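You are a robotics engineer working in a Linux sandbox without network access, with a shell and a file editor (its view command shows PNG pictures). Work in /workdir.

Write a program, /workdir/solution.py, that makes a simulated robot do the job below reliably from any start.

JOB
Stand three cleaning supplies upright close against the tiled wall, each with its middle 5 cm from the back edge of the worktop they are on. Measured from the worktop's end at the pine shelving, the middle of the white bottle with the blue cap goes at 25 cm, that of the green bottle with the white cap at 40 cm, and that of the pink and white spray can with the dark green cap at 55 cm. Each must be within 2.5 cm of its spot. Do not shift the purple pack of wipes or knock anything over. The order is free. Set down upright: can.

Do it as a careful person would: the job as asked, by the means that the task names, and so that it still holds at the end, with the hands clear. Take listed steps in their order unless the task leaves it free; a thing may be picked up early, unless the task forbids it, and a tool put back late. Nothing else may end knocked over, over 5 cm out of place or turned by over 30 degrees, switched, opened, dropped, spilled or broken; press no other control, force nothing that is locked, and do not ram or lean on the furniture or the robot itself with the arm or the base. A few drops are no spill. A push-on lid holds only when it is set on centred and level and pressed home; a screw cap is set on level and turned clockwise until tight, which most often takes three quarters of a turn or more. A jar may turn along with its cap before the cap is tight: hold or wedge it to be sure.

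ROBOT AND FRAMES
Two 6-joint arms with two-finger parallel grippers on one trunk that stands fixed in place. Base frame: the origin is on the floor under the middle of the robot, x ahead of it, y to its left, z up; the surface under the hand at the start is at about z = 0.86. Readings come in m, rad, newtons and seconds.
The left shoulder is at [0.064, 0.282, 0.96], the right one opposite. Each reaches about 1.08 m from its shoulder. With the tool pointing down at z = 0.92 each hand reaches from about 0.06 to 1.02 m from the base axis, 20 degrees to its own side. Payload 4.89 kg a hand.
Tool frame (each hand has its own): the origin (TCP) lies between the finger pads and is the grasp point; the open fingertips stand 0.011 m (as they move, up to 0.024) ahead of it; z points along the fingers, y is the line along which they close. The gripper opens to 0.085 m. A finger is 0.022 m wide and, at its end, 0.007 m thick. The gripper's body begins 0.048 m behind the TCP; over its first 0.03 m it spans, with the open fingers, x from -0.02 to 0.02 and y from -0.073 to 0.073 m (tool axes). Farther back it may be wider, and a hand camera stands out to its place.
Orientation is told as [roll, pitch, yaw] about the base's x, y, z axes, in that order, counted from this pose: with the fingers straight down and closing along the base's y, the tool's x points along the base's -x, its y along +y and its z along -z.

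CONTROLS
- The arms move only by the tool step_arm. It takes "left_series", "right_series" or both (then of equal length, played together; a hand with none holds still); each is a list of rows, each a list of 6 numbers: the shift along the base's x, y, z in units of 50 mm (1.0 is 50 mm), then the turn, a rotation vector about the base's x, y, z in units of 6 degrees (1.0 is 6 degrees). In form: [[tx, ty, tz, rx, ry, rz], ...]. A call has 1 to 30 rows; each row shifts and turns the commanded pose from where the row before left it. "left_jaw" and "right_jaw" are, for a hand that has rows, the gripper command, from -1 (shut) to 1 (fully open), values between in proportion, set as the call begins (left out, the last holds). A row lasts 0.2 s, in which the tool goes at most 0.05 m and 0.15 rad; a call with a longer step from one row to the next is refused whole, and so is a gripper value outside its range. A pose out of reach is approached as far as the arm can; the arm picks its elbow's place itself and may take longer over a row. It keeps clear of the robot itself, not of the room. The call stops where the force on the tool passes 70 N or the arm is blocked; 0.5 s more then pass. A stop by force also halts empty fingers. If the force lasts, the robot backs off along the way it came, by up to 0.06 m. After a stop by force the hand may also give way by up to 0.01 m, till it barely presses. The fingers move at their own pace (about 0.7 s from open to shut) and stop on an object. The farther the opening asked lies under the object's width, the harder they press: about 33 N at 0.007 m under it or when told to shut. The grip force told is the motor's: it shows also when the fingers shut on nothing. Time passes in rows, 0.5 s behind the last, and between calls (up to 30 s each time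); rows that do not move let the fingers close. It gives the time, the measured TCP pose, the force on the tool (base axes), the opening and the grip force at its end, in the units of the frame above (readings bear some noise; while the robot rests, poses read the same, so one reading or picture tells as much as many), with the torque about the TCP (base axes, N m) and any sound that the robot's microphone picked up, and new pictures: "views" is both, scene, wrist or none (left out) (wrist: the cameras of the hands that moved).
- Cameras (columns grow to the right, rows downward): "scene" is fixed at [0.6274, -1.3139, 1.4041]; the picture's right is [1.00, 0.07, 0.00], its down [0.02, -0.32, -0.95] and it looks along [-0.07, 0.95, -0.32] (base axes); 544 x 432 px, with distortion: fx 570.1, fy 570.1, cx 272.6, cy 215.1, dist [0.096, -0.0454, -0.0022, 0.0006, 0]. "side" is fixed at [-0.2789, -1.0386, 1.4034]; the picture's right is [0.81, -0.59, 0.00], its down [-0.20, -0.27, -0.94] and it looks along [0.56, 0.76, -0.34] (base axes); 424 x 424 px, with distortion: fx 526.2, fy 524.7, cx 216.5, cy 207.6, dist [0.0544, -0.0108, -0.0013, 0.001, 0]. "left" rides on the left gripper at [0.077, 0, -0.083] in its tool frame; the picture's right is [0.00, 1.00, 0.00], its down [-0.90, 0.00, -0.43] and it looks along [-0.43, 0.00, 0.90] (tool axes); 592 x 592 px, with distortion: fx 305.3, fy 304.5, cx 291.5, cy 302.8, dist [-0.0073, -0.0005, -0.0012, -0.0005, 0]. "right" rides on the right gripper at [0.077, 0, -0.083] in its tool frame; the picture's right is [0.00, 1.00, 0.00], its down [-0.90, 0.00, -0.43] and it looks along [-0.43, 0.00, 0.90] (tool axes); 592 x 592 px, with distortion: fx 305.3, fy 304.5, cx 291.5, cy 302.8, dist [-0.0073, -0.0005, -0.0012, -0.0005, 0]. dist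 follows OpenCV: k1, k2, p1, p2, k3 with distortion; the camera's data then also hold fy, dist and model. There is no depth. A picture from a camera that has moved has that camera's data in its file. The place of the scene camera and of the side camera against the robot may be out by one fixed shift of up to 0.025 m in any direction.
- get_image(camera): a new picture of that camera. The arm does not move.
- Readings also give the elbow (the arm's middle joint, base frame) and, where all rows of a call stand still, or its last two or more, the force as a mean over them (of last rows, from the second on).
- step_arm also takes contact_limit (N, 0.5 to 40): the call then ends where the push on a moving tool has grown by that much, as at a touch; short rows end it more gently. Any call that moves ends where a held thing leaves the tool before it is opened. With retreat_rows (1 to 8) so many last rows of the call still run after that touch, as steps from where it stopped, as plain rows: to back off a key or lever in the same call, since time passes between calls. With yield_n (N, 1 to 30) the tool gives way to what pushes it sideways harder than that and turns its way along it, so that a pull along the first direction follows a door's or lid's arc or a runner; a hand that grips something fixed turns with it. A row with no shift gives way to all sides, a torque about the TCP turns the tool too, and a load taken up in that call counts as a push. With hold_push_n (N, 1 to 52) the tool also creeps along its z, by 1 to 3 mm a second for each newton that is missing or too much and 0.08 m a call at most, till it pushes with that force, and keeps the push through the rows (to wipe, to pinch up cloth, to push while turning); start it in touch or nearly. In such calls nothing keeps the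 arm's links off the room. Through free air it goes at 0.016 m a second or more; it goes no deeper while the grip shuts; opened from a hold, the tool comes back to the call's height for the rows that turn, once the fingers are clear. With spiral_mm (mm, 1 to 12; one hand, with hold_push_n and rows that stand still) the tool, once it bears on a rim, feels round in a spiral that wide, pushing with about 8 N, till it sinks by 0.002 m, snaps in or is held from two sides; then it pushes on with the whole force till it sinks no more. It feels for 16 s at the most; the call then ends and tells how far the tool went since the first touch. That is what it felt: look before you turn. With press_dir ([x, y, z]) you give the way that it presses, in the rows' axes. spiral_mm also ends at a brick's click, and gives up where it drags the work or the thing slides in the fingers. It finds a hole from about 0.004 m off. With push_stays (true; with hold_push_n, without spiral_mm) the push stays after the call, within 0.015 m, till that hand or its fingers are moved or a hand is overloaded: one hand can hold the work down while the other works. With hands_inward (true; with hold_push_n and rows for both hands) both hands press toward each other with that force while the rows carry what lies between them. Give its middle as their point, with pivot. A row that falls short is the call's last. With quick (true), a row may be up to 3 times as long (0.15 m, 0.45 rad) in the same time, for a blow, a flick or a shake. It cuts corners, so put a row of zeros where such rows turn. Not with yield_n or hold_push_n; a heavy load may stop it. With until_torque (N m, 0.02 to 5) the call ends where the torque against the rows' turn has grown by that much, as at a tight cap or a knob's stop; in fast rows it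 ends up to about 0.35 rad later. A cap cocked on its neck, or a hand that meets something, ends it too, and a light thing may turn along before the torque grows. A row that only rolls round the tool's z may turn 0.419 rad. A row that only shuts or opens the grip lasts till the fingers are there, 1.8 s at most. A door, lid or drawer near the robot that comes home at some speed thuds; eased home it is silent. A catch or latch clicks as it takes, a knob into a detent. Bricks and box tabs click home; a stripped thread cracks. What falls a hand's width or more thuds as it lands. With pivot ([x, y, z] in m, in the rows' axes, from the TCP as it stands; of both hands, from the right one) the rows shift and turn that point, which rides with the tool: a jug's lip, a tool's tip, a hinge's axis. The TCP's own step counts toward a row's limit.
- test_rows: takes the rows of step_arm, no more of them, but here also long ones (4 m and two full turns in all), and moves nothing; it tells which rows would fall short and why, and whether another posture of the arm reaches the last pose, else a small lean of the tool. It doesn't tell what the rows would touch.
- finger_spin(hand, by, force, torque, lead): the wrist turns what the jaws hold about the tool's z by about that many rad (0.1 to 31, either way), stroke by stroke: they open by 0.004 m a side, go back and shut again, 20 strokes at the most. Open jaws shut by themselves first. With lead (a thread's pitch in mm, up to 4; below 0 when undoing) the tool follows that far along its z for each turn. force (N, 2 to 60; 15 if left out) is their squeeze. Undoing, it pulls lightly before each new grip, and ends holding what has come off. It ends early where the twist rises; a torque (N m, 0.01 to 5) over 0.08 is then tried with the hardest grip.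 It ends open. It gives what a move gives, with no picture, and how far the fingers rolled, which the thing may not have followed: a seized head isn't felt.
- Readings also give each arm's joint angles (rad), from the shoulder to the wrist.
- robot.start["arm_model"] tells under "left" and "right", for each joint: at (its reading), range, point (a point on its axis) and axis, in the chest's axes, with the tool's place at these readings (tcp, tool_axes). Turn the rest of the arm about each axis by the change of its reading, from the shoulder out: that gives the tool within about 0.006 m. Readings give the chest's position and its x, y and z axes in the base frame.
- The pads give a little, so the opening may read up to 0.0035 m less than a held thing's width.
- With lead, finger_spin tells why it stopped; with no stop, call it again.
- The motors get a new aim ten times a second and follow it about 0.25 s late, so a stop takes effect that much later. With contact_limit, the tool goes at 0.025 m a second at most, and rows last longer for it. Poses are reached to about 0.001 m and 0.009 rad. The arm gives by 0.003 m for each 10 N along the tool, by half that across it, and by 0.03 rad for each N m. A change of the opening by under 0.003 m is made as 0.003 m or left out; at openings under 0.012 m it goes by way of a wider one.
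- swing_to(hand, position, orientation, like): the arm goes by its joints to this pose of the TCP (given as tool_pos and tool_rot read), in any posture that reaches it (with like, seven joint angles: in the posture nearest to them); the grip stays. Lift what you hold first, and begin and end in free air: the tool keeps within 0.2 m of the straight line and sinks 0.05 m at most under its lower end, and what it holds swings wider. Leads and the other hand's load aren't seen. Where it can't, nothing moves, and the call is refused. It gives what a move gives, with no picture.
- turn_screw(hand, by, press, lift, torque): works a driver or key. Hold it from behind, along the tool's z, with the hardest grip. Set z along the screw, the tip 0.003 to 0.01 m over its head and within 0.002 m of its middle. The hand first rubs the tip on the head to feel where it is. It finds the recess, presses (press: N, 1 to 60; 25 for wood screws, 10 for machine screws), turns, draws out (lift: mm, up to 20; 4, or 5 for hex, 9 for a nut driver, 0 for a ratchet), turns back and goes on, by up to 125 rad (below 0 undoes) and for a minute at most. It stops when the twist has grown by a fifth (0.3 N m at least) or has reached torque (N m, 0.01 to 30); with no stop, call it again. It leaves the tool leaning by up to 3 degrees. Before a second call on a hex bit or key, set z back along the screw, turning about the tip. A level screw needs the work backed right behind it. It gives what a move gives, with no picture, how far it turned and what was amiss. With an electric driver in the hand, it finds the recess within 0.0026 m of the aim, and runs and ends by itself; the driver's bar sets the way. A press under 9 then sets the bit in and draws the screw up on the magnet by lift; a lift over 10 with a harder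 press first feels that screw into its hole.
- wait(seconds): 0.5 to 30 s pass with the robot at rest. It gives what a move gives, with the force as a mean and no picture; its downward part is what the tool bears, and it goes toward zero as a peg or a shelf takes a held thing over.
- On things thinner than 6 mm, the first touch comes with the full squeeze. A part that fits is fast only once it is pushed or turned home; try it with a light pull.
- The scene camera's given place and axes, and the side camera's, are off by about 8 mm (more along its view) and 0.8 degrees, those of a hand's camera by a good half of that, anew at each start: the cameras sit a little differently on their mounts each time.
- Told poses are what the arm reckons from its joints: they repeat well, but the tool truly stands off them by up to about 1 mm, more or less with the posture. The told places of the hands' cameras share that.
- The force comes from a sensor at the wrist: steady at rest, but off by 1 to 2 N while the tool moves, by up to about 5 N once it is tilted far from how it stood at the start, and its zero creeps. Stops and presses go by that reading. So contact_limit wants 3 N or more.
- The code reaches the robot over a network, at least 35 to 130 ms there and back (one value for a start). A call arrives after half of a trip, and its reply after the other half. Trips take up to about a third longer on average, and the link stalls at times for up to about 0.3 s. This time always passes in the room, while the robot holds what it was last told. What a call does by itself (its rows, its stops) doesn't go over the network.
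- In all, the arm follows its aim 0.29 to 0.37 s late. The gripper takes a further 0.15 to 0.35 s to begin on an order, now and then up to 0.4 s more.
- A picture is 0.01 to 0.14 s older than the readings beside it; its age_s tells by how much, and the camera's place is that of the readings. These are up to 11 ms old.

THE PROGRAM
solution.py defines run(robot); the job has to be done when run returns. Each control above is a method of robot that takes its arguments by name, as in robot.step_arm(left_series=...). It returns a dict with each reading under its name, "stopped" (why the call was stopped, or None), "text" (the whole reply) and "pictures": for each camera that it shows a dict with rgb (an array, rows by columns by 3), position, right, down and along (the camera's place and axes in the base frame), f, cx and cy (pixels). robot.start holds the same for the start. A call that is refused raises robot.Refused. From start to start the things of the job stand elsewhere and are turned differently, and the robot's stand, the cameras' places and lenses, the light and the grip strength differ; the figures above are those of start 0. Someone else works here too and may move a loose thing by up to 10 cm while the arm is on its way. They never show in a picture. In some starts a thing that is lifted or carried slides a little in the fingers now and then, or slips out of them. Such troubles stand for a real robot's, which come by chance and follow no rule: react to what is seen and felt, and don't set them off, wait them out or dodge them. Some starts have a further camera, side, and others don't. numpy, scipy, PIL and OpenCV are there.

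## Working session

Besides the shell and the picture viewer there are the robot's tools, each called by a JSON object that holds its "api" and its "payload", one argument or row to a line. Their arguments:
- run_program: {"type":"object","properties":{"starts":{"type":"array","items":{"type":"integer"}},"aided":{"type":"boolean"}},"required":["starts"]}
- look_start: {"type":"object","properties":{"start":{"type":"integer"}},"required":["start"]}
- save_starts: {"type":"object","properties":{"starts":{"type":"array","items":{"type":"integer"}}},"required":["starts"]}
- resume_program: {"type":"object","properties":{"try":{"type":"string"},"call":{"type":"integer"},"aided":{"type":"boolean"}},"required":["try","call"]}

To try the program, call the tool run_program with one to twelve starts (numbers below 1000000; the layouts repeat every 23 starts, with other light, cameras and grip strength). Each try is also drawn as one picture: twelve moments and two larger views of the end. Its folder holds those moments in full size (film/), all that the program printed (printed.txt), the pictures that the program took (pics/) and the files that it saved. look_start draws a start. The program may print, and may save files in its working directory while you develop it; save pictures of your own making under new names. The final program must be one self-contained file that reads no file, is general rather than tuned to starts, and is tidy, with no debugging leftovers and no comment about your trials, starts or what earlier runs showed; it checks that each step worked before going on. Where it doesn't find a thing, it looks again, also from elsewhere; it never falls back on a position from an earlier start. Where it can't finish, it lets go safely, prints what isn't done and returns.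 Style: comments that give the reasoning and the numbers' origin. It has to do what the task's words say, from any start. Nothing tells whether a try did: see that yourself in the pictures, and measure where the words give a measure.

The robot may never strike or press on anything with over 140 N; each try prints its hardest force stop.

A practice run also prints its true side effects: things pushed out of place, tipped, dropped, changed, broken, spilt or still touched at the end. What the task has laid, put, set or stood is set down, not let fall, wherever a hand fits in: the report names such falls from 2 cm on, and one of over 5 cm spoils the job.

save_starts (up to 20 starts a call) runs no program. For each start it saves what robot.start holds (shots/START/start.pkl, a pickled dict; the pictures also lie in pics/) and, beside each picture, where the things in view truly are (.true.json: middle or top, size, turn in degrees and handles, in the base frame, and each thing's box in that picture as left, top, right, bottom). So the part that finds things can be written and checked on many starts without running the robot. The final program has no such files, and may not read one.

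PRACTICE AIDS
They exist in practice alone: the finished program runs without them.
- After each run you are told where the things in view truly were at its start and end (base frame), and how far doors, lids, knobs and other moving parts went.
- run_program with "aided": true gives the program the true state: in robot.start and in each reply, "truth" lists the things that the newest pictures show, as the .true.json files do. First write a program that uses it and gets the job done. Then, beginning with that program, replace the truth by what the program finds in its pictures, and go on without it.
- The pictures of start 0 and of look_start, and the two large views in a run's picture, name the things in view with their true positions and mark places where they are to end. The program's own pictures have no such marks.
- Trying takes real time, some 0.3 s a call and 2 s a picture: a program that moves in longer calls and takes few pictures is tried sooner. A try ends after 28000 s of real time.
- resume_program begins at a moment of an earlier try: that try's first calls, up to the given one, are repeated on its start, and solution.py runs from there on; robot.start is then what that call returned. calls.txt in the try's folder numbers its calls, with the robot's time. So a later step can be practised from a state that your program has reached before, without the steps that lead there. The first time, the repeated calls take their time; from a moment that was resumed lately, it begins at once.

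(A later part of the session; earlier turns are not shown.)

View /tmp/m5.png

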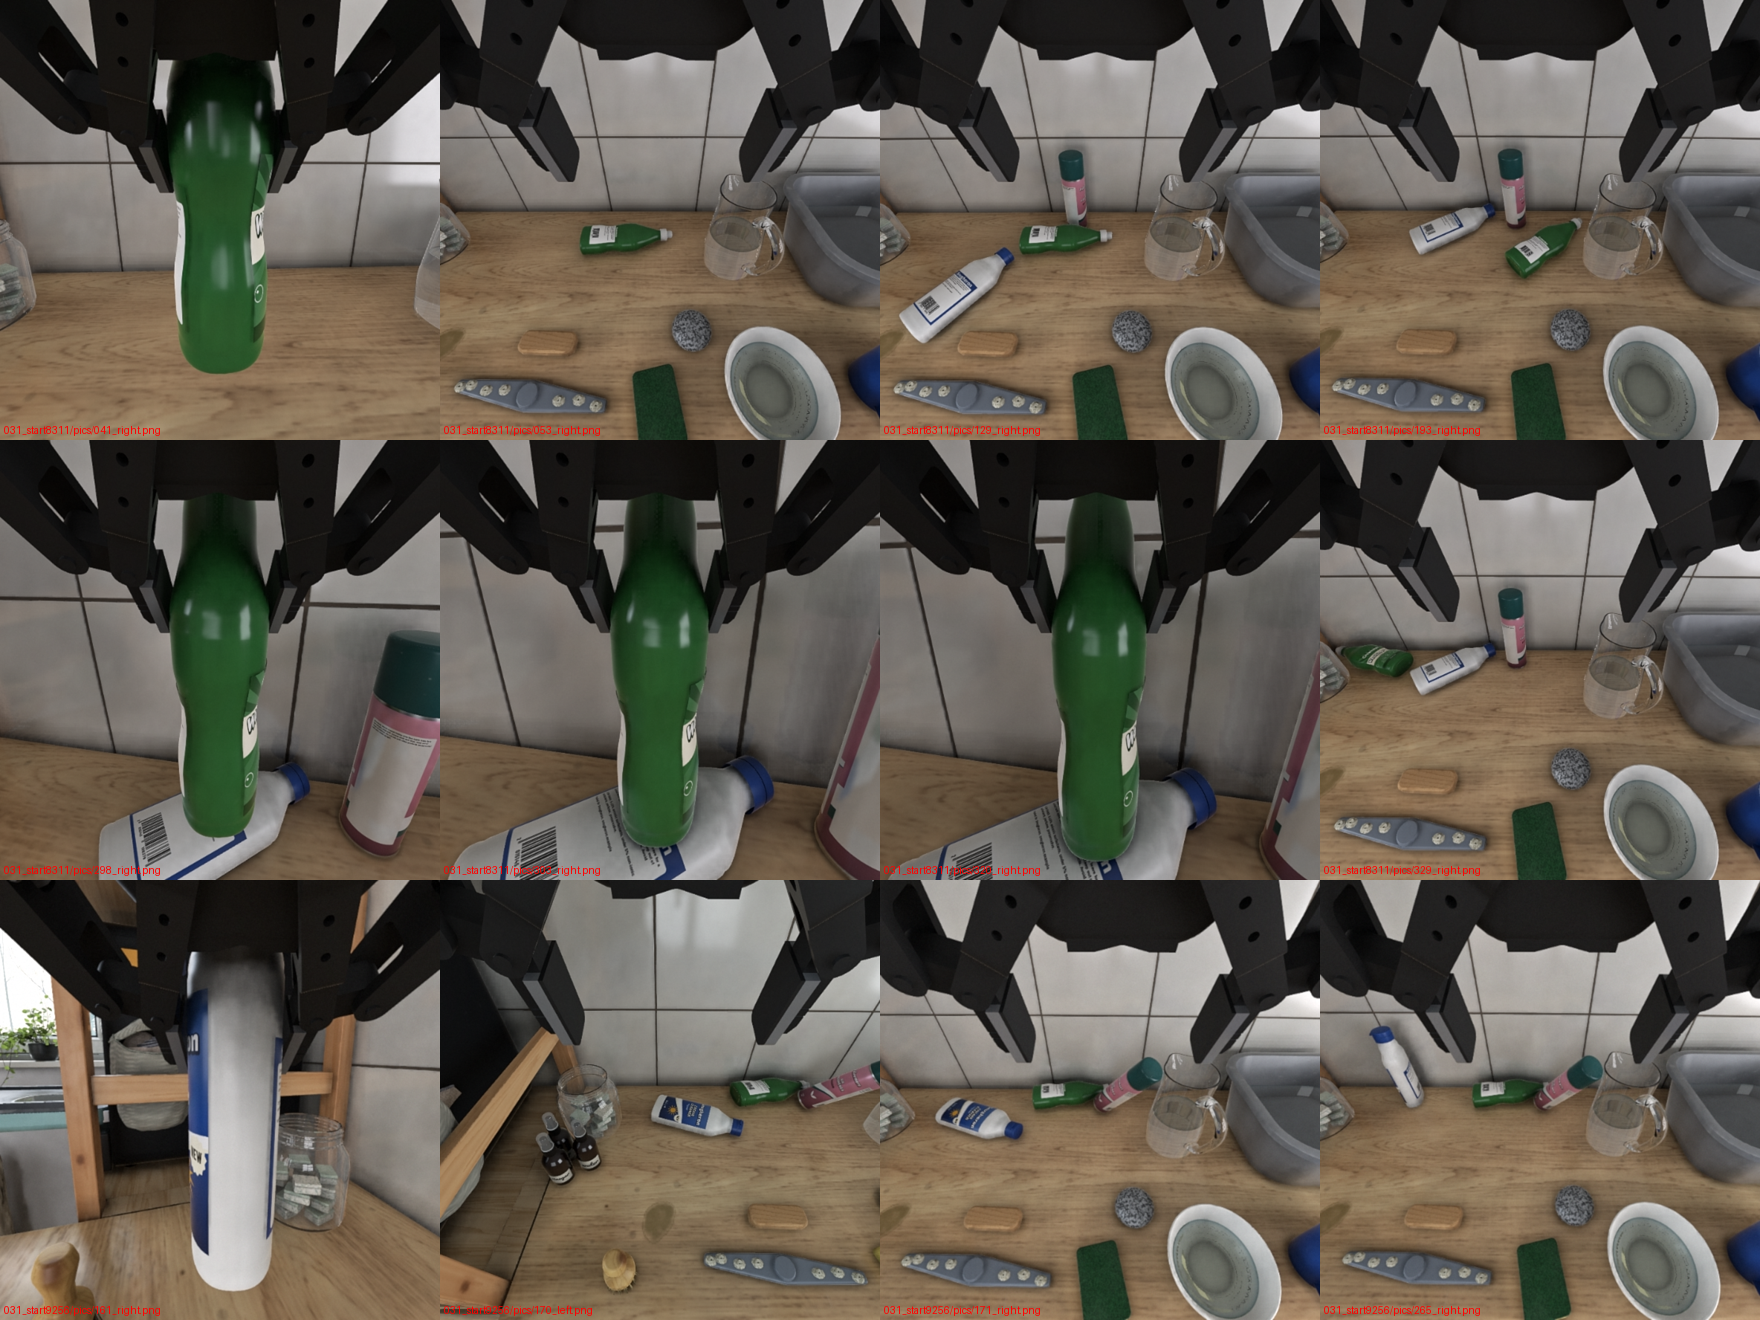

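```bash
cd /workdir && wc -l src/*.py && cat src/a_head.py && cat src/e_job.py
```

```text
  272 src/a_head.py
  336 src/b_see.py
  460 src/c_plan.py
  108 src/d_body.py
  351 src/e_job.py
   62 src/x_aided.py
   16 src/x_collect.py
   53 src/x_offsets.py
   20 src/y_drop.py
   63 src/z_dev.py
   22 src/z_lidtest.py
 1763 total
"""Stand three cleaning supplies in a row against the tiled wall.

The hand cameras find the worktop's back edge and end, and the supplies by fitting their outlines.
Each supply is gripped by its body with the tool tilted forward (pointing straight down, the arms
don't reach the wall), carried along a path that was checked against a model of the room, lowered
until it touches, let go and measured again. A flip lid that has popped open is pressed shut.

Units are metres and radians. A tool pose is (x, y, z, tilt, yaw): the fingers point `tilt` away
from straight down toward the heading `yaw`, and always close along a level line.
"""
import itertools
from contextlib import suppress
from dataclasses import dataclass, replace
from functools import cache, partial

import cv2
import numpy as np
from scipy.optimize import minimize
from scipy.spatial.distance import cdist
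from scipy.spatial.transform import Rotation

UP = np.array([0.0, 0.0, 1.0])
DEG = np.pi / 180
HANDS = ("left", "right")

# From the job and the robot's description.
WORKTOP_Z = 0.86
SPOT_DEPTH = 0.05
FULL_OPENING = 0.085

# The furniture's sizes, measured in hand-camera pictures. They hang on the worktop's corner at the
# wall and the shelving, which is looked for anew each time.
WORKTOP_DEPTH = 0.80
WORKTOP_LENGTH = 1.30
SHELVING_DEPTH = 0.497
PLATE_Z = 0.797  # the plate that the arms stand on, just in front of the worktop


class Trouble(Exception):
    """A step did not work out; the job looks again and goes on from what it then sees."""


def wrap(angle):
    return (angle + np.pi) % (2 * np.pi) - np.pi


def heading(yaw):
    return np.array([np.cos(yaw), np.sin(yaw), 0.0])


def shifted(pose, shift):
    return pose + np.r_[shift, 0, 0]


def tool_axes(pose):
    """The tool's x, y and z as the columns of a matrix, for one pose or an array of them."""
    tilt, yaw = pose[..., 3], pose[..., 4]
    st, ct, sy, cy = np.sin(tilt), np.cos(tilt), np.sin(yaw), np.cos(yaw)
    rows = [[-ct * cy, -sy, st * cy], [-ct * sy, cy, st * sy], [-st, 0 * st, -ct]]
    return np.stack([np.stack(row, -1) for row in rows], -2)


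# ---------------------------------------------------------------------------------------------
# The supplies and the room
# ---------------------------------------------------------------------------------------------

FINE_CIRCLE = np.array([(np.cos(a), np.sin(a), 1) for a in np.arange(0, 360, 5) * DEG])
CIRCLE = FINE_CIRCLE[::3]


@dataclass(frozen=True, eq=False)
class Supply:
    """A supply's spot and shape. A ring is (height, half of the wide side, half of the thin side),
    read off close-up pictures."""
    name: str
    spot: float  # its middle's distance from the worktop's end
    body: tuple  # rings
    cap: tuple  # rings
    colours: tuple  # all but white, which each of them has
    cap_colour: str
    telltale: tuple  # the colour that gives it away, and the height of that colour's middle
    grips: tuple  # (height, tilt in degrees) that keep the gripper's body clear of it, best first
    most_skew: int = 0  # degrees of the fingers to its faces: flat ones turn square, oval ones stay askew

    @property
    def height(self):
        return self.cap[-1][0]

    def half_widths(self, height):
        rings = np.array(self.body + self.cap)
        return tuple(np.interp(height, rings[:, 0], rings[:, k]) for k in (1, 2))

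    @property
    def is_round(self):
        return self.body[0][1] == self.body[0][2]


WHITE = Supply(
    "white bottle", 0.25,
    body=((0, .039, .022), (.148, .040, .023), (.172, .029, .020), (.189, .019, .019)),
    cap=((.189, .019, .019), (.215, .019, .019)),
    colours=("blue",), cap_colour="blue", telltale=("blue", .203),
    grips=((.12, 55), (.13, 46), (.135, 63), (.143, 37)), most_skew=20)
GREEN = Supply(
    "green bottle", 0.40,
    body=((0, .0345, .0215), (.030, .0355, .0225), (.062, .033, .021), (.100, .0365, .023),
          (.125, .0365, .023), (.145, .0315, .021), (.196, .013, .013)),
    cap=((.196, .015, .015), (.212, .015, .015), (.213, .0085, .0085), (.226, .0085, .0085)),
    colours=("green",), cap_colour="white", telltale=("green", .11),
    grips=((.105, 50), (.11, 56), (.117, 43), (.13, 36)), most_skew=10)
CAN = Supply(
    "spray can", 0.55,
    body=((0, .028, .028), (.164, .028, .028)),
    cap=((.164, .0275, .0275), (.210, .0265, .0265), (.216, .020, .020)),
    colours=("pink", "teal"), cap_colour="teal", telltale=("teal", .19),
    grips=((.135, 56), (.135, 63), (.138, 49)))
SUPPLIES = (WHITE, GREEN, CAN)
LID = ((.204, .019, .019), (.215, .019, .019))  # rings of the flip lid, the top of the white bottle's cap


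@dataclass(frozen=True, eq=False)
class Placement:
    """Where a supply is: its foot's middle, and its wide side, thin side and axis as columns."""
    supply: Supply
    foot: np.ndarray
    axes: np.ndarray

    @classmethod
    def standing(cls, supply, x, y, yaw, level=WORKTOP_Z):
        axes = np.column_stack([heading(yaw), heading(yaw + np.pi / 2), UP])
        return cls(supply, np.array([x, y, level]), axes)

    @classmethod
    def lying(cls, supply, x, y, yaw, level=WORKTOP_Z, on_edge=False):
        """On its flat side or its narrow edge, with its middle over (x, y) and its cap toward `yaw`."""
        middle = np.array([x, y, level + max(ring[1 if on_edge else 2] for ring in supply.body)])
        across = heading(yaw + np.pi / 2)
        axes = np.column_stack([*((UP, -across) if on_edge else (across, UP)), heading(yaw)])
        return cls(supply, middle - heading(yaw) * supply.height / 2, axes)

    @property
    def upright(self):
        return self.axes[2, 2] > 0.9

    @property
    def on_edge(self):
        return abs(self.axes[2, 0]) > 0.5

    @property
    def middle(self):
        return self.at(self.supply.height / 2)

    @property
    def lowest(self):
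        return self.surface(self.supply.body + self.supply.cap)[:, 2].min()

    @property
    def yaw(self):
        way = self.axes[:, 0 if self.upright else 2]
        return np.arctan2(way[1], way[0])

    def at(self, height):
        return self.foot + height * self.axes[:, 2]

    def put(self, point, yaw, upright):
        """The supply elsewhere on the worktop: upright, or lying on the side that it lies on now."""
        kind = self.standing if upright else partial(self.lying, on_edge=self.on_edge)
        return kind(self.supply, point[0], point[1], yaw)

    def turned(self, turn, pivot):
        """The placement turned about a point by a rotation vector."""
        matrix = Rotation.from_rotvec(turn).as_matrix()
        return Placement(self.supply, pivot + matrix @ (self.foot - pivot), matrix @ self.axes)

    def with_lid(self, angle):
        """The white bottle turned as its lid is when that stands open by `angle`. The hinge is at the
        lid's rim, on the one thin side or the other as the angle's sign tells."""
        height, _, radius = LID[0]
        return self.turned(angle * self.axes[:, 0], self.at(height) - np.sign(angle) * radius * self.axes[:, 1])

    def distance(self, other):
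        """How far the foot or the top is from the other placement's, whichever is farther."""
        return max(np.linalg.norm(self.at(h) - other.at(h)) for h in (0, self.supply.height))

    def surface(self, rings, circle=CIRCLE):
        """Points round each of the rings."""
        oval = np.sign(circle) * abs(circle) ** 0.7  # the bottles are boxier than an ellipse
        local = np.array([(oval if wide > thin else circle) * (wide, thin, height)
                          for height, wide, thin in rings])
        return self.foot + local.reshape(-1, 3) @ self.axes.T

    def spheres(self):
        """Two rows of spheres (x, y, z, radius) that fill the shape, for clearance checks."""
        heights = np.linspace(0.02, self.supply.height - 0.012, 9)
        wide, thin = self.supply.half_widths(heights)
        rows = [np.column_stack([side * (wide - thin), 0 * wide, heights]) for side in (-1, 1)]
        return np.column_stack([self.foot + np.vstack(rows) @ self.axes.T, np.tile(thin, 2)])


@dataclass(frozen=True, eq=False)
class Grasp:
    """How a supply sits in the hand: the TCP is `height` over its foot and `back` short of its
    axis, and the tool is tilted by `tilt` when the supply is upright."""
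    supply: Supply
    height: float
    back: float
    tilt: float
    across_wide: bool = False

    @property
    def width(self):
        return 2 * self.supply.half_widths(self.height)[0 if self.across_wide else 1]

    @property
    def firm(self):
        """Held by its narrow edges, a bottle twists out of the fingers as soon as it slides."""
        return self.supply.is_round or not self.across_wide

    def in_tool(self):
        axis = -np.array([np.sin(self.tilt), 0, np.cos(self.tilt)])
        away = np.array([-np.cos(self.tilt), 0, np.sin(self.tilt)])
        wide = np.cross(axis, away) if self.across_wide else away
        axes = np.column_stack([wide, np.cross(axis, wide), axis])
        return Placement(self.supply, self.back * away - self.height * axis, axes)

    def held_at(self, pose):
        """Where the supply is when the tool has that pose."""
        inside, axes = self.in_tool(), tool_axes(pose)
        return Placement(self.supply, pose[:3] + axes @ inside.foot, axes @ inside.axes)

    def pose(self, placement, yaw):
        """The tool's pose, with that yaw, that holds the supply at a placement."""
        axis = placement.axes[:, 2]
        pose = np.array([0, 0, 0, self.tilt - np.arctan2(axis @ heading(yaw), axis[2]), yaw])
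        return shifted(pose, placement.foot - tool_axes(pose) @ self.in_tool().foot)


@dataclass(frozen=True)
class Room:
    """The worktop's corner at the wall and the shelving, and the heading that faces the wall."""
    x: float
    y: float
    yaw: float

    def local(self, points):
        """Points as (distance from the back edge, distance from the end, height over the top)."""
        offset = points - np.array([self.x, self.y, WORKTOP_Z])
        return offset @ self._axes()

    def point(self, depth, along, height=0.0):
        local = np.stack(np.broadcast_arrays(depth, along, height), -1)
        return np.array([self.x, self.y, WORKTOP_Z]) + local @ self._axes().T

    def _axes(self):
        return np.column_stack([-heading(self.yaw), heading(self.yaw - np.pi / 2), UP])

    def bears(self, placement):
        """Whether there is something under a supply's middle at its level."""
        depth, along, height = self.local(placement.middle)
        if height > 0:
            return 0.01 < depth < WORKTOP_DEPTH and 0 < along < WORKTOP_LENGTH
        return depth > WORKTOP_DEPTH and (abs(placement.middle[:2]) < (0.2, 0.45)).all()

    def drop(self, placement):
        """How far a supply's lowest point is over the worktop, or over the plate in front of it."""
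        return placement.lowest - (WORKTOP_Z if self.local(placement.middle)[0] < WORKTOP_DEPTH else PLATE_Z)

    def off_spot(self, placement):
        """How far a supply is from standing on its spot."""
        if not placement.upright:
            return np.inf
        return np.linalg.norm(placement.foot - self.point(SPOT_DEPTH, placement.supply.spot))


# ---------------------------------------------------------------------------------------------
# The job
# ---------------------------------------------------------------------------------------------

def stations(left, right):
    """Poses for both hands, each given as (x, y, z, tilt in degrees)."""
    return {hand: np.array([*pose[:3], pose[3] * DEG, 0]) for hand, pose in zip(HANDS, (left, right))}


# Close to the robot and half a metre over the worktop, so they are free wherever the room stands.
PARKED = stations((0.27, 0.33, 1.42, 0), (0.27, -0.33, 1.42, 0))
IN_FRONT = stations((0.36, 0.20, 1.37, 0), (0.36, -0.25, 1.37, 0))
LOOKING_UP = stations((0.40, 0.15, 1.42, 25), (0.40, -0.25, 1.42, 25))
LOOKING_BACK = stations((0.30, 0.15, 1.35, -30), (0.30, -0.25, 1.35, -35))

SURE = 0.15  # likeness: less than a half-hidden supply has, more than a patch that is only of its colour
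ON_SPOT = 0.016  # the 0.025 allowed, less the error of the measuring
AIM_DEPTH = SPOT_DEPTH + 0.004  # leaves a bottle's 0.04 half width some more room to the tiles
NUDGE = 0.012  # a supply that shows farther than this from where it was found has been moved
SLOW, LOADED = 0.12, 0.16  # speeds: of the hand around a supply, and with one in its fingers
MOST_TRIES = 16  # for each supply; approaches that are broken off count too
MOST_CARRIES = 8
MOST_LID_TRIES = 3


class Job:
    """Looks, moves one supply, and looks again, until all of them stand on their spots."""

    def __init__(self, robot):
        self.body = Body(robot)
        self.arms = {hand: Arm(robot.start, hand) for hand in HANDS}
        self.mounts, self.room, self.views, self.placements = {}, None, [], {}
        self.tries, self.missed_picks, self.close_views = dict.fromkeys(SUPPLIES, 0), [], []
        self.fallen = set()  # supplies that have slipped out and not been set down since
        self.lid_tries, self.lid_unlatched = 0, False  # a lid that rests on its catch looks shut

    def planner(self):
        return Planner(self.arms, self.room, self.body.poses(), self.placements, self.missed_picks)

    def look(self, hand):
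        return self.body.view(hand).remounted(*self.mounts[hand])

    def go(self, hand, pose):
        route = self.planner().route(hand, self.body.pose(hand), pose)
        if route is None:
            raise Trouble(f"the {hand} arm has no clear way")
        self.body.move(hand, route[1:])

    def visit(self, poses):
        """Brings the empty hands to their poses, and returns those that got there."""
        arrived = []
        for hand, pose in poses.items():
            with suppress(Trouble):
                self.go(hand, pose)
                arrived.append(hand)
        return arrived

    def over_worktop(self, left=0.23, right=0.62):
        """Stations that look down on the back of the worktop, that far from its end."""
        return stations(*((*self.room.point(0.42, along, 0.40), 22) for along in (left, right)))

    # -- Looking ------------------------------------------------------------------------------

    def take_bearings(self):
        """Finds the cameras' mounts and the room: roughly from afar, then from over the worktop."""
        shots = {hand: [] for hand in HANDS}

        def measure(hands):
            for hand in hands:
                tool = self.body.pose(hand)[:3], self.body.axes(hand)
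                shots[hand].append((self.body.view(hand), tool))
                self.mounts[hand] = find_mount(*zip(*shots[hand]))
            views = [view.remounted(*self.mounts[hand]) for hand in HANDS for view, _ in shots[hand]]
< truncated lines 361-363 >
... self.body.poses().items()})
        for poses in (IN_FRONT, LOOKING_UP, PARKED):
            self.body.follow({hand: [pose] for hand, pose in poses.items()})
            measure(HANDS)
            if self.room:
                return measure(self.visit(self.over_worktop()))
        raise Trouble("the worktop's back edge and end were not found")

    def survey(self):
        """Finds the supplies afresh from two stations a hand, and from more while one is missing.
        Close looks that have set an earlier finding right count too."""
        self.views = self.close_views[-2:]
        tour = [self.over_worktop(), IN_FRONT, PARKED, LOOKING_BACK, self.over_worktop(0.4, 0.75)]
        for count, poses in enumerate(tour, 1):
            self.views += [self.look(hand) for hand in self.visit(poses)]
            if count >= 2:
                matches = [find(self.views, supply, self.room) for supply in SUPPLIES]
                self.placements = {placement.supply: placement for placement, score in matches if score > SURE}
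                if len(self.placements) == len(SUPPLIES):
                    break
        self.visit(PARKED)

    # -- Deciding -----------------------------------------------------------------------------

    def is_done(self, placement):
        """A supply that has merely fallen onto its spot is still to be set down there."""
        return self.room.off_spot(placement) <= ON_SPOT and placement.supply not in self.fallen

    def spots(self, placement):
        supply = placement.supply
        return [Placement.standing(supply, *self.room.point(AIM_DEPTH, supply.spot)[:2], self.room.yaw)]

    def is_free(self, goal, leaving):
        return self.room.bears(goal) and is_bare(self.views, goal, leaving)

    def stopovers(self, placement, upright=True):
        """Placements for a supply on bare bits of the worktop's front, where the arms are freest."""
        alongs = sorted(np.arange(0.2, 0.9, 0.075), key=lambda along: abs(self.room.point(0, along)[1]))
        for turn, along in itertools.product([0] if upright else [90, -90, 45, -45], alongs):
            stopover = placement.put(self.room.point(0.64, along), self.room.yaw + turn * DEG, upright)
            if self.is_free(stopover, placement):
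                yield stopover

    def surroundings(self, placement, upright=True, turns=(0, 45, -45, 90, -90)):
        """Placements close to a supply, the closest first, with bare worktop all the way there."""
        shifts = [0] + [length * heading(placement.yaw + way * DEG)
                        for length in (0.05, 0.10, 0.15) for way in range(0, 360, 45)]
        yaw = self.room.yaw if upright else placement.yaw
        for shift, turn in itertools.product(shifts, turns):
            way = [placement.put(placement.middle + share * shift, yaw + share * turn * DEG, upright)
                   for share in (0.5, 1)]
            if all(self.is_free(step, placement) for step in way):
                yield way[-1]

    def begin(self, recipe, placement, planner):
        """The transfer that begins the best of the first few ways to follow a recipe, or None."""
        (goals, means), *rest = recipe
        found = []
        for transfer in filter(None, (planner.transfer(placement, goal, means) for goal in goals(placement))):
            later = Planner(self.arms, self.room, PARKED, self.placements | {placement.supply: transfer.goal})
            if not rest:
                return transfer
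            if onward := self.begin(rest, transfer.goal, later):
                found.append(replace(transfer, merit=transfer.merit + onward.merit))
            if len(found) == 8:
                break
        return best_of(found)

    def next_transfer(self):
        """Lying supplies go first, since the hand needs the most room for them. A recipe is a list of
        steps, each (where to, by what means). Those go first that lift a supply only in a firm grip."""
        firmly, anyhow = (self.spots, Planner.carry_firmly), (self.spots, Planner.carry)
        stand, stand_in_front = (self.surroundings, Planner.shuffle), (self.stopovers, Planner.carry)
        turn = partial(self.surroundings, upright=False), Planner.shuffle
        drag = partial(self.surroundings, upright=False, turns=[0]), Planner.drag
        lay_in_front = partial(self.stopovers, upright=False), Planner.carry
        for_lying = ([firmly], [stand, firmly], [stand], [turn, stand], [drag, stand], [anyhow],
                     [stand_in_front], [lay_in_front, stand], [drag, turn])
        for_upright = [firmly], [stand, firmly], [anyhow], [stand_in_front, anyhow]
        planner = self.planner()
        for upright, recipes in ((False, for_lying), (True, for_upright)):
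            waiting = [placement for supply, placement in self.placements.items() if self.tries[supply] < MOST_TRIES
                       and placement.upright == upright and not self.is_done(placement)]
            for recipe in recipes:
                if transfer := best_of(self.begin(recipe, placement, planner) for placement in waiting):
                    return transfer
        return None

    # -- Handling -----------------------------------------------------------------------------

    def reach_for(self, transfer):
        """Puts the open fingers around the supply, aiming anew from a picture before each leg."""
        hand, supply, height = transfer.hand, transfer.grasp.supply, transfer.grasp.height
        found, views = self.placements[supply], list(self.views)
        self.go(hand, transfer.entry[0])
        if transfer.opening < FULL_OPENING:
            self.body.set_jaws(hand, transfer.opening)
        # Only wide open across a bottle's thin side do the fingers have the room to take it askew.
        roomy = found.upright and transfer.opening - transfer.grasp.width > 0.03
        most_turn = (0.8 * supply.most_skew if roomy else 8) * DEG
        # One picture tells less well where a lying supply is, and a finger that meets it does no harm.
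        most_shift = NUDGE if found.upright else 2 * NUDGE
        for waypoint in transfer.entry[1:]:
            views.append(view := self.look(hand))
            now = refit([view], found, freedoms=2)
            seen = self.placements[supply] = refit(views, self.placements[supply], reaches=(0.005, 0.002))
            moved = found.distance(now) > most_shift or likeness([view], now) < SURE / 2
            if moved or abs(wrap(seen.yaw - found.yaw)) > most_turn:
                self.close_views.append(view)
                raise Trouble("it is not where it was" if moved else "it is turned otherwise than it seemed")
            self.close_views = []
            aim = shifted(waypoint, seen.at(height) - found.at(height))
            self.body.move(hand, [aim], SLOW, contact_limit=6)

    def grip(self, hand, grasp):
        """Shuts the fingers. Their opening tells whether they hold the supply, and by which side."""
        self.body.set_jaws(hand, 0)
        misfit = lambda grasp: abs(self.body.opening(hand) - grasp.width)
        grasp = min(grasp, replace(grasp, across_wide=not grasp.across_wide), key=misfit)
        if misfit(grasp) > 0.012:  # what a bottle adds when it is held askew
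            raise Trouble(f"the fingers shut to {self.body.opening(hand) * 1000:.0f} mm")
        return GripWatch(self.look(hand), self.body.pose(hand), grasp)

    def holds(self, hand):
        return self.body.opening(hand) > 0.012  # the green cap's tip, less what the pads give

    def has_slid(self, hand, watch):
        if not self.holds(hand):
            raise Trouble("it slipped out of the fingers")
        return watch.has_slid(self.look(hand), self.body.pose(hand))

    def carry(self, hand, watch, path):
        """Follows a path, with a look at the load after each leg and at least every 0.25 m. Returns
        True once the load rests at the path's end, False as soon as the path needs planning anew."""
        *flight, hover, place = path
        goal = watch.grasp.held_at(place)
        legs = [(pose, {}) for pose in sample_path(flight, step=0.25)] + [(hover, {"contact_limit": 5})]
        for pose, options in legs:
            if path_length([self.body.pose(hand), pose]) < 0.005:
                continue
            stopped = self.body.follow({hand: [pose]}, LOADED, **options)
            if stopped:
                self.body.set_jaws(hand, 0)  # empty fingers need a moment to show it
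            if self.has_slid(hand, watch) or stopped:
                return False
        touched = self.body.lower(hand, HOVER + 0.015)
        self.has_slid(hand, watch)
        # A touch at another height than the worktop's is on something else, or with the load askew.
        return touched and watch.grasp.held_at(self.body.pose(hand)).distance(goal) < 0.015

    def set_down(self, hand, watch, goals):
        """Brings the load to the first of the goals that it can reach as it now sits in the hand. If it
        reaches none, or has slid down onto the worktop, it is put down where it is, for a new grip."""
        for _ in range(MOST_CARRIES):
            planner = self.planner()
            ways = (planner.carry(hand, watch.grasp, self.body.pose(hand), goal) for goal in goals)
            way = next(filter(None, ways), None)
            if way and self.carry(hand, watch, way[1]):
                return
            held = watch.grasp.held_at(self.body.pose(hand))
            steady = not 7 * DEG < np.arccos(np.clip(held.axes[2, 2], -1, 1)) < 70 * DEG  # it stands or lies
            if way is None or steady and self.room.drop(held) < HOVER / 2:
                break
        self.body.lower(hand, max(self.room.drop(held), 0) + 0.015)

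    def perform(self, transfer):
        """Moves one supply. However that goes, the hand ends empty and parked."""
        hand, supply, opening = transfer.hand, transfer.grasp.supply, transfer.opening
        self.tries[supply] += 1
        watch = None
        try:
            self.reach_for(transfer)
            origin = self.placements.pop(supply)  # from here on, only a new survey tells where it is
            watch = self.grip(hand, transfer.grasp)
            if transfer.dragged:  # the heaviest of them weighs 7.6 N, and takes less than that to slide
                end = shifted(self.body.pose(hand), transfer.goal.foot - origin.foot)
                self.body.move(hand, [end], SLOW, contact_limit=12)
            else:
                self.set_down(hand, watch, [transfer.goal, *self.stopovers(origin), origin])
                self.fallen.discard(supply)
                opening = FULL_OPENING
        except Trouble as trouble:
            print(f"The {supply.name} needs another try: {trouble}.")
            if watch is None:
                self.missed_picks.append(transfer.entry[-1])
            else:
                self.fallen.add(supply)
        if self.holds(hand):
            self.body.set_jaws(hand, opening)
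        _, path = self.planner().way_out(hand, self.body.pose(hand), supply, self.body.opening(hand))
        self.body.follow({hand: path[1:]}, SLOW)
        self.visit({hand: PARKED[hand]})
        if self.body.opening(hand) < FULL_OPENING - 0.002:
            self.body.set_jaws(hand, FULL_OPENING)

    def seen_lid(self):
        """How far the standing white bottle's lid shows open. It can pop when the bottle slips."""
        bottle = self.placements.get(WHITE)
        return lid_angle(self.views, bottle) if bottle and bottle.upright else 0

    def press_lid(self, hand, over):
        """From the pose over the white bottle, aims anew from a picture and presses the lid till it clicks."""
        found, view = self.placements[WHITE], self.look(hand)
        if found.distance(refit([view], found, freedoms=2)) > NUDGE:
            raise Trouble("the bottle is not where it was")
        bottle = refit([*self.views, view], found, reaches=(0.005, 0.002))
        angle = lid_angle([view], bottle)
        if angle == 0:
            return
        if abs(angle) > 102 * DEG:  # it would overhang the fingertips' way down
            raise Trouble("it stands too far open")
        self.lid_unlatched, clicks = True, self.body.clicks
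        _, start, *arc = lid_path(bottle, angle, *over[3:])
        self.body.set_jaws(hand, 0)
        self.body.move(hand, [np.r_[start[:2], over[2:]], start], SLOW, contact_limit=4)
        self.body.follow({hand: arc}, 0.01, contact_limit=4)
        # A touch first, then harder up to the 40 N that a lid may take. The arm gives by up to 1 mm a newton.
        for force in (4, 20, 30, 40):
            if not self.body.lower(hand, min(0.012 + 0.001 * force, 0.045), force):
                raise Trouble("the fingertips missed it")
            if self.body.clicks > clicks:
                self.lid_unlatched = False
                return
        raise Trouble("it did not click")

    def shut_lid(self):
        """However that goes, the hand takes a close look for the next survey, and ends open and parked."""
        self.lid_tries += 1
        hand, over = self.planner().lid_stand(self.placements[WHITE], self.seen_lid())
        if hand and self.visit({hand: over}):
            try:
                self.press_lid(hand, over)
            except Trouble as trouble:
                print(f"The white bottle's lid is not shut yet: {trouble}.")
            self.body.follow({hand: [np.r_[self.body.pose(hand)[:2], over[2:]], over]}, SLOW)
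            self.body.set_jaws(hand, FULL_OPENING)
            self.close_views = [self.look(hand)]
        self.visit(PARKED)

    def advance(self):
        """Does the next thing that is left to do; returns False when there is none that can be done."""
        if transfer := self.next_transfer():
            self.perform(transfer)
        elif self.seen_lid() and self.lid_tries < MOST_LID_TRIES:
            self.shut_lid()
        else:
            return False
        return True

    def report(self):
        for supply in SUPPLIES:
            placement = self.placements.get(supply)
            if placement is None:
                print(f"Not done: the {supply.name} was not found.")
            elif not placement.upright:
                print(f"Not done: the {supply.name} lies on its side.")
            else:
                verdict = "Done" if self.is_done(placement) else "Not done"
                print(f"{verdict}: the {supply.name} stands {self.room.off_spot(placement) * 1000:.0f} mm "
                      f"from its spot{', where it fell' if supply in self.fallen else ''}.")
        if self.seen_lid() or self.lid_unlatched:
            print("Not done: the white bottle's lid is not shut.")


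def run(robot):
    job = Job(robot)
    try:
        job.take_bearings()
        job.survey()
        while job.advance():
            job.survey()
    except Trouble as trouble:
        print(f"Stopped: {trouble}.")
    job.report()
```

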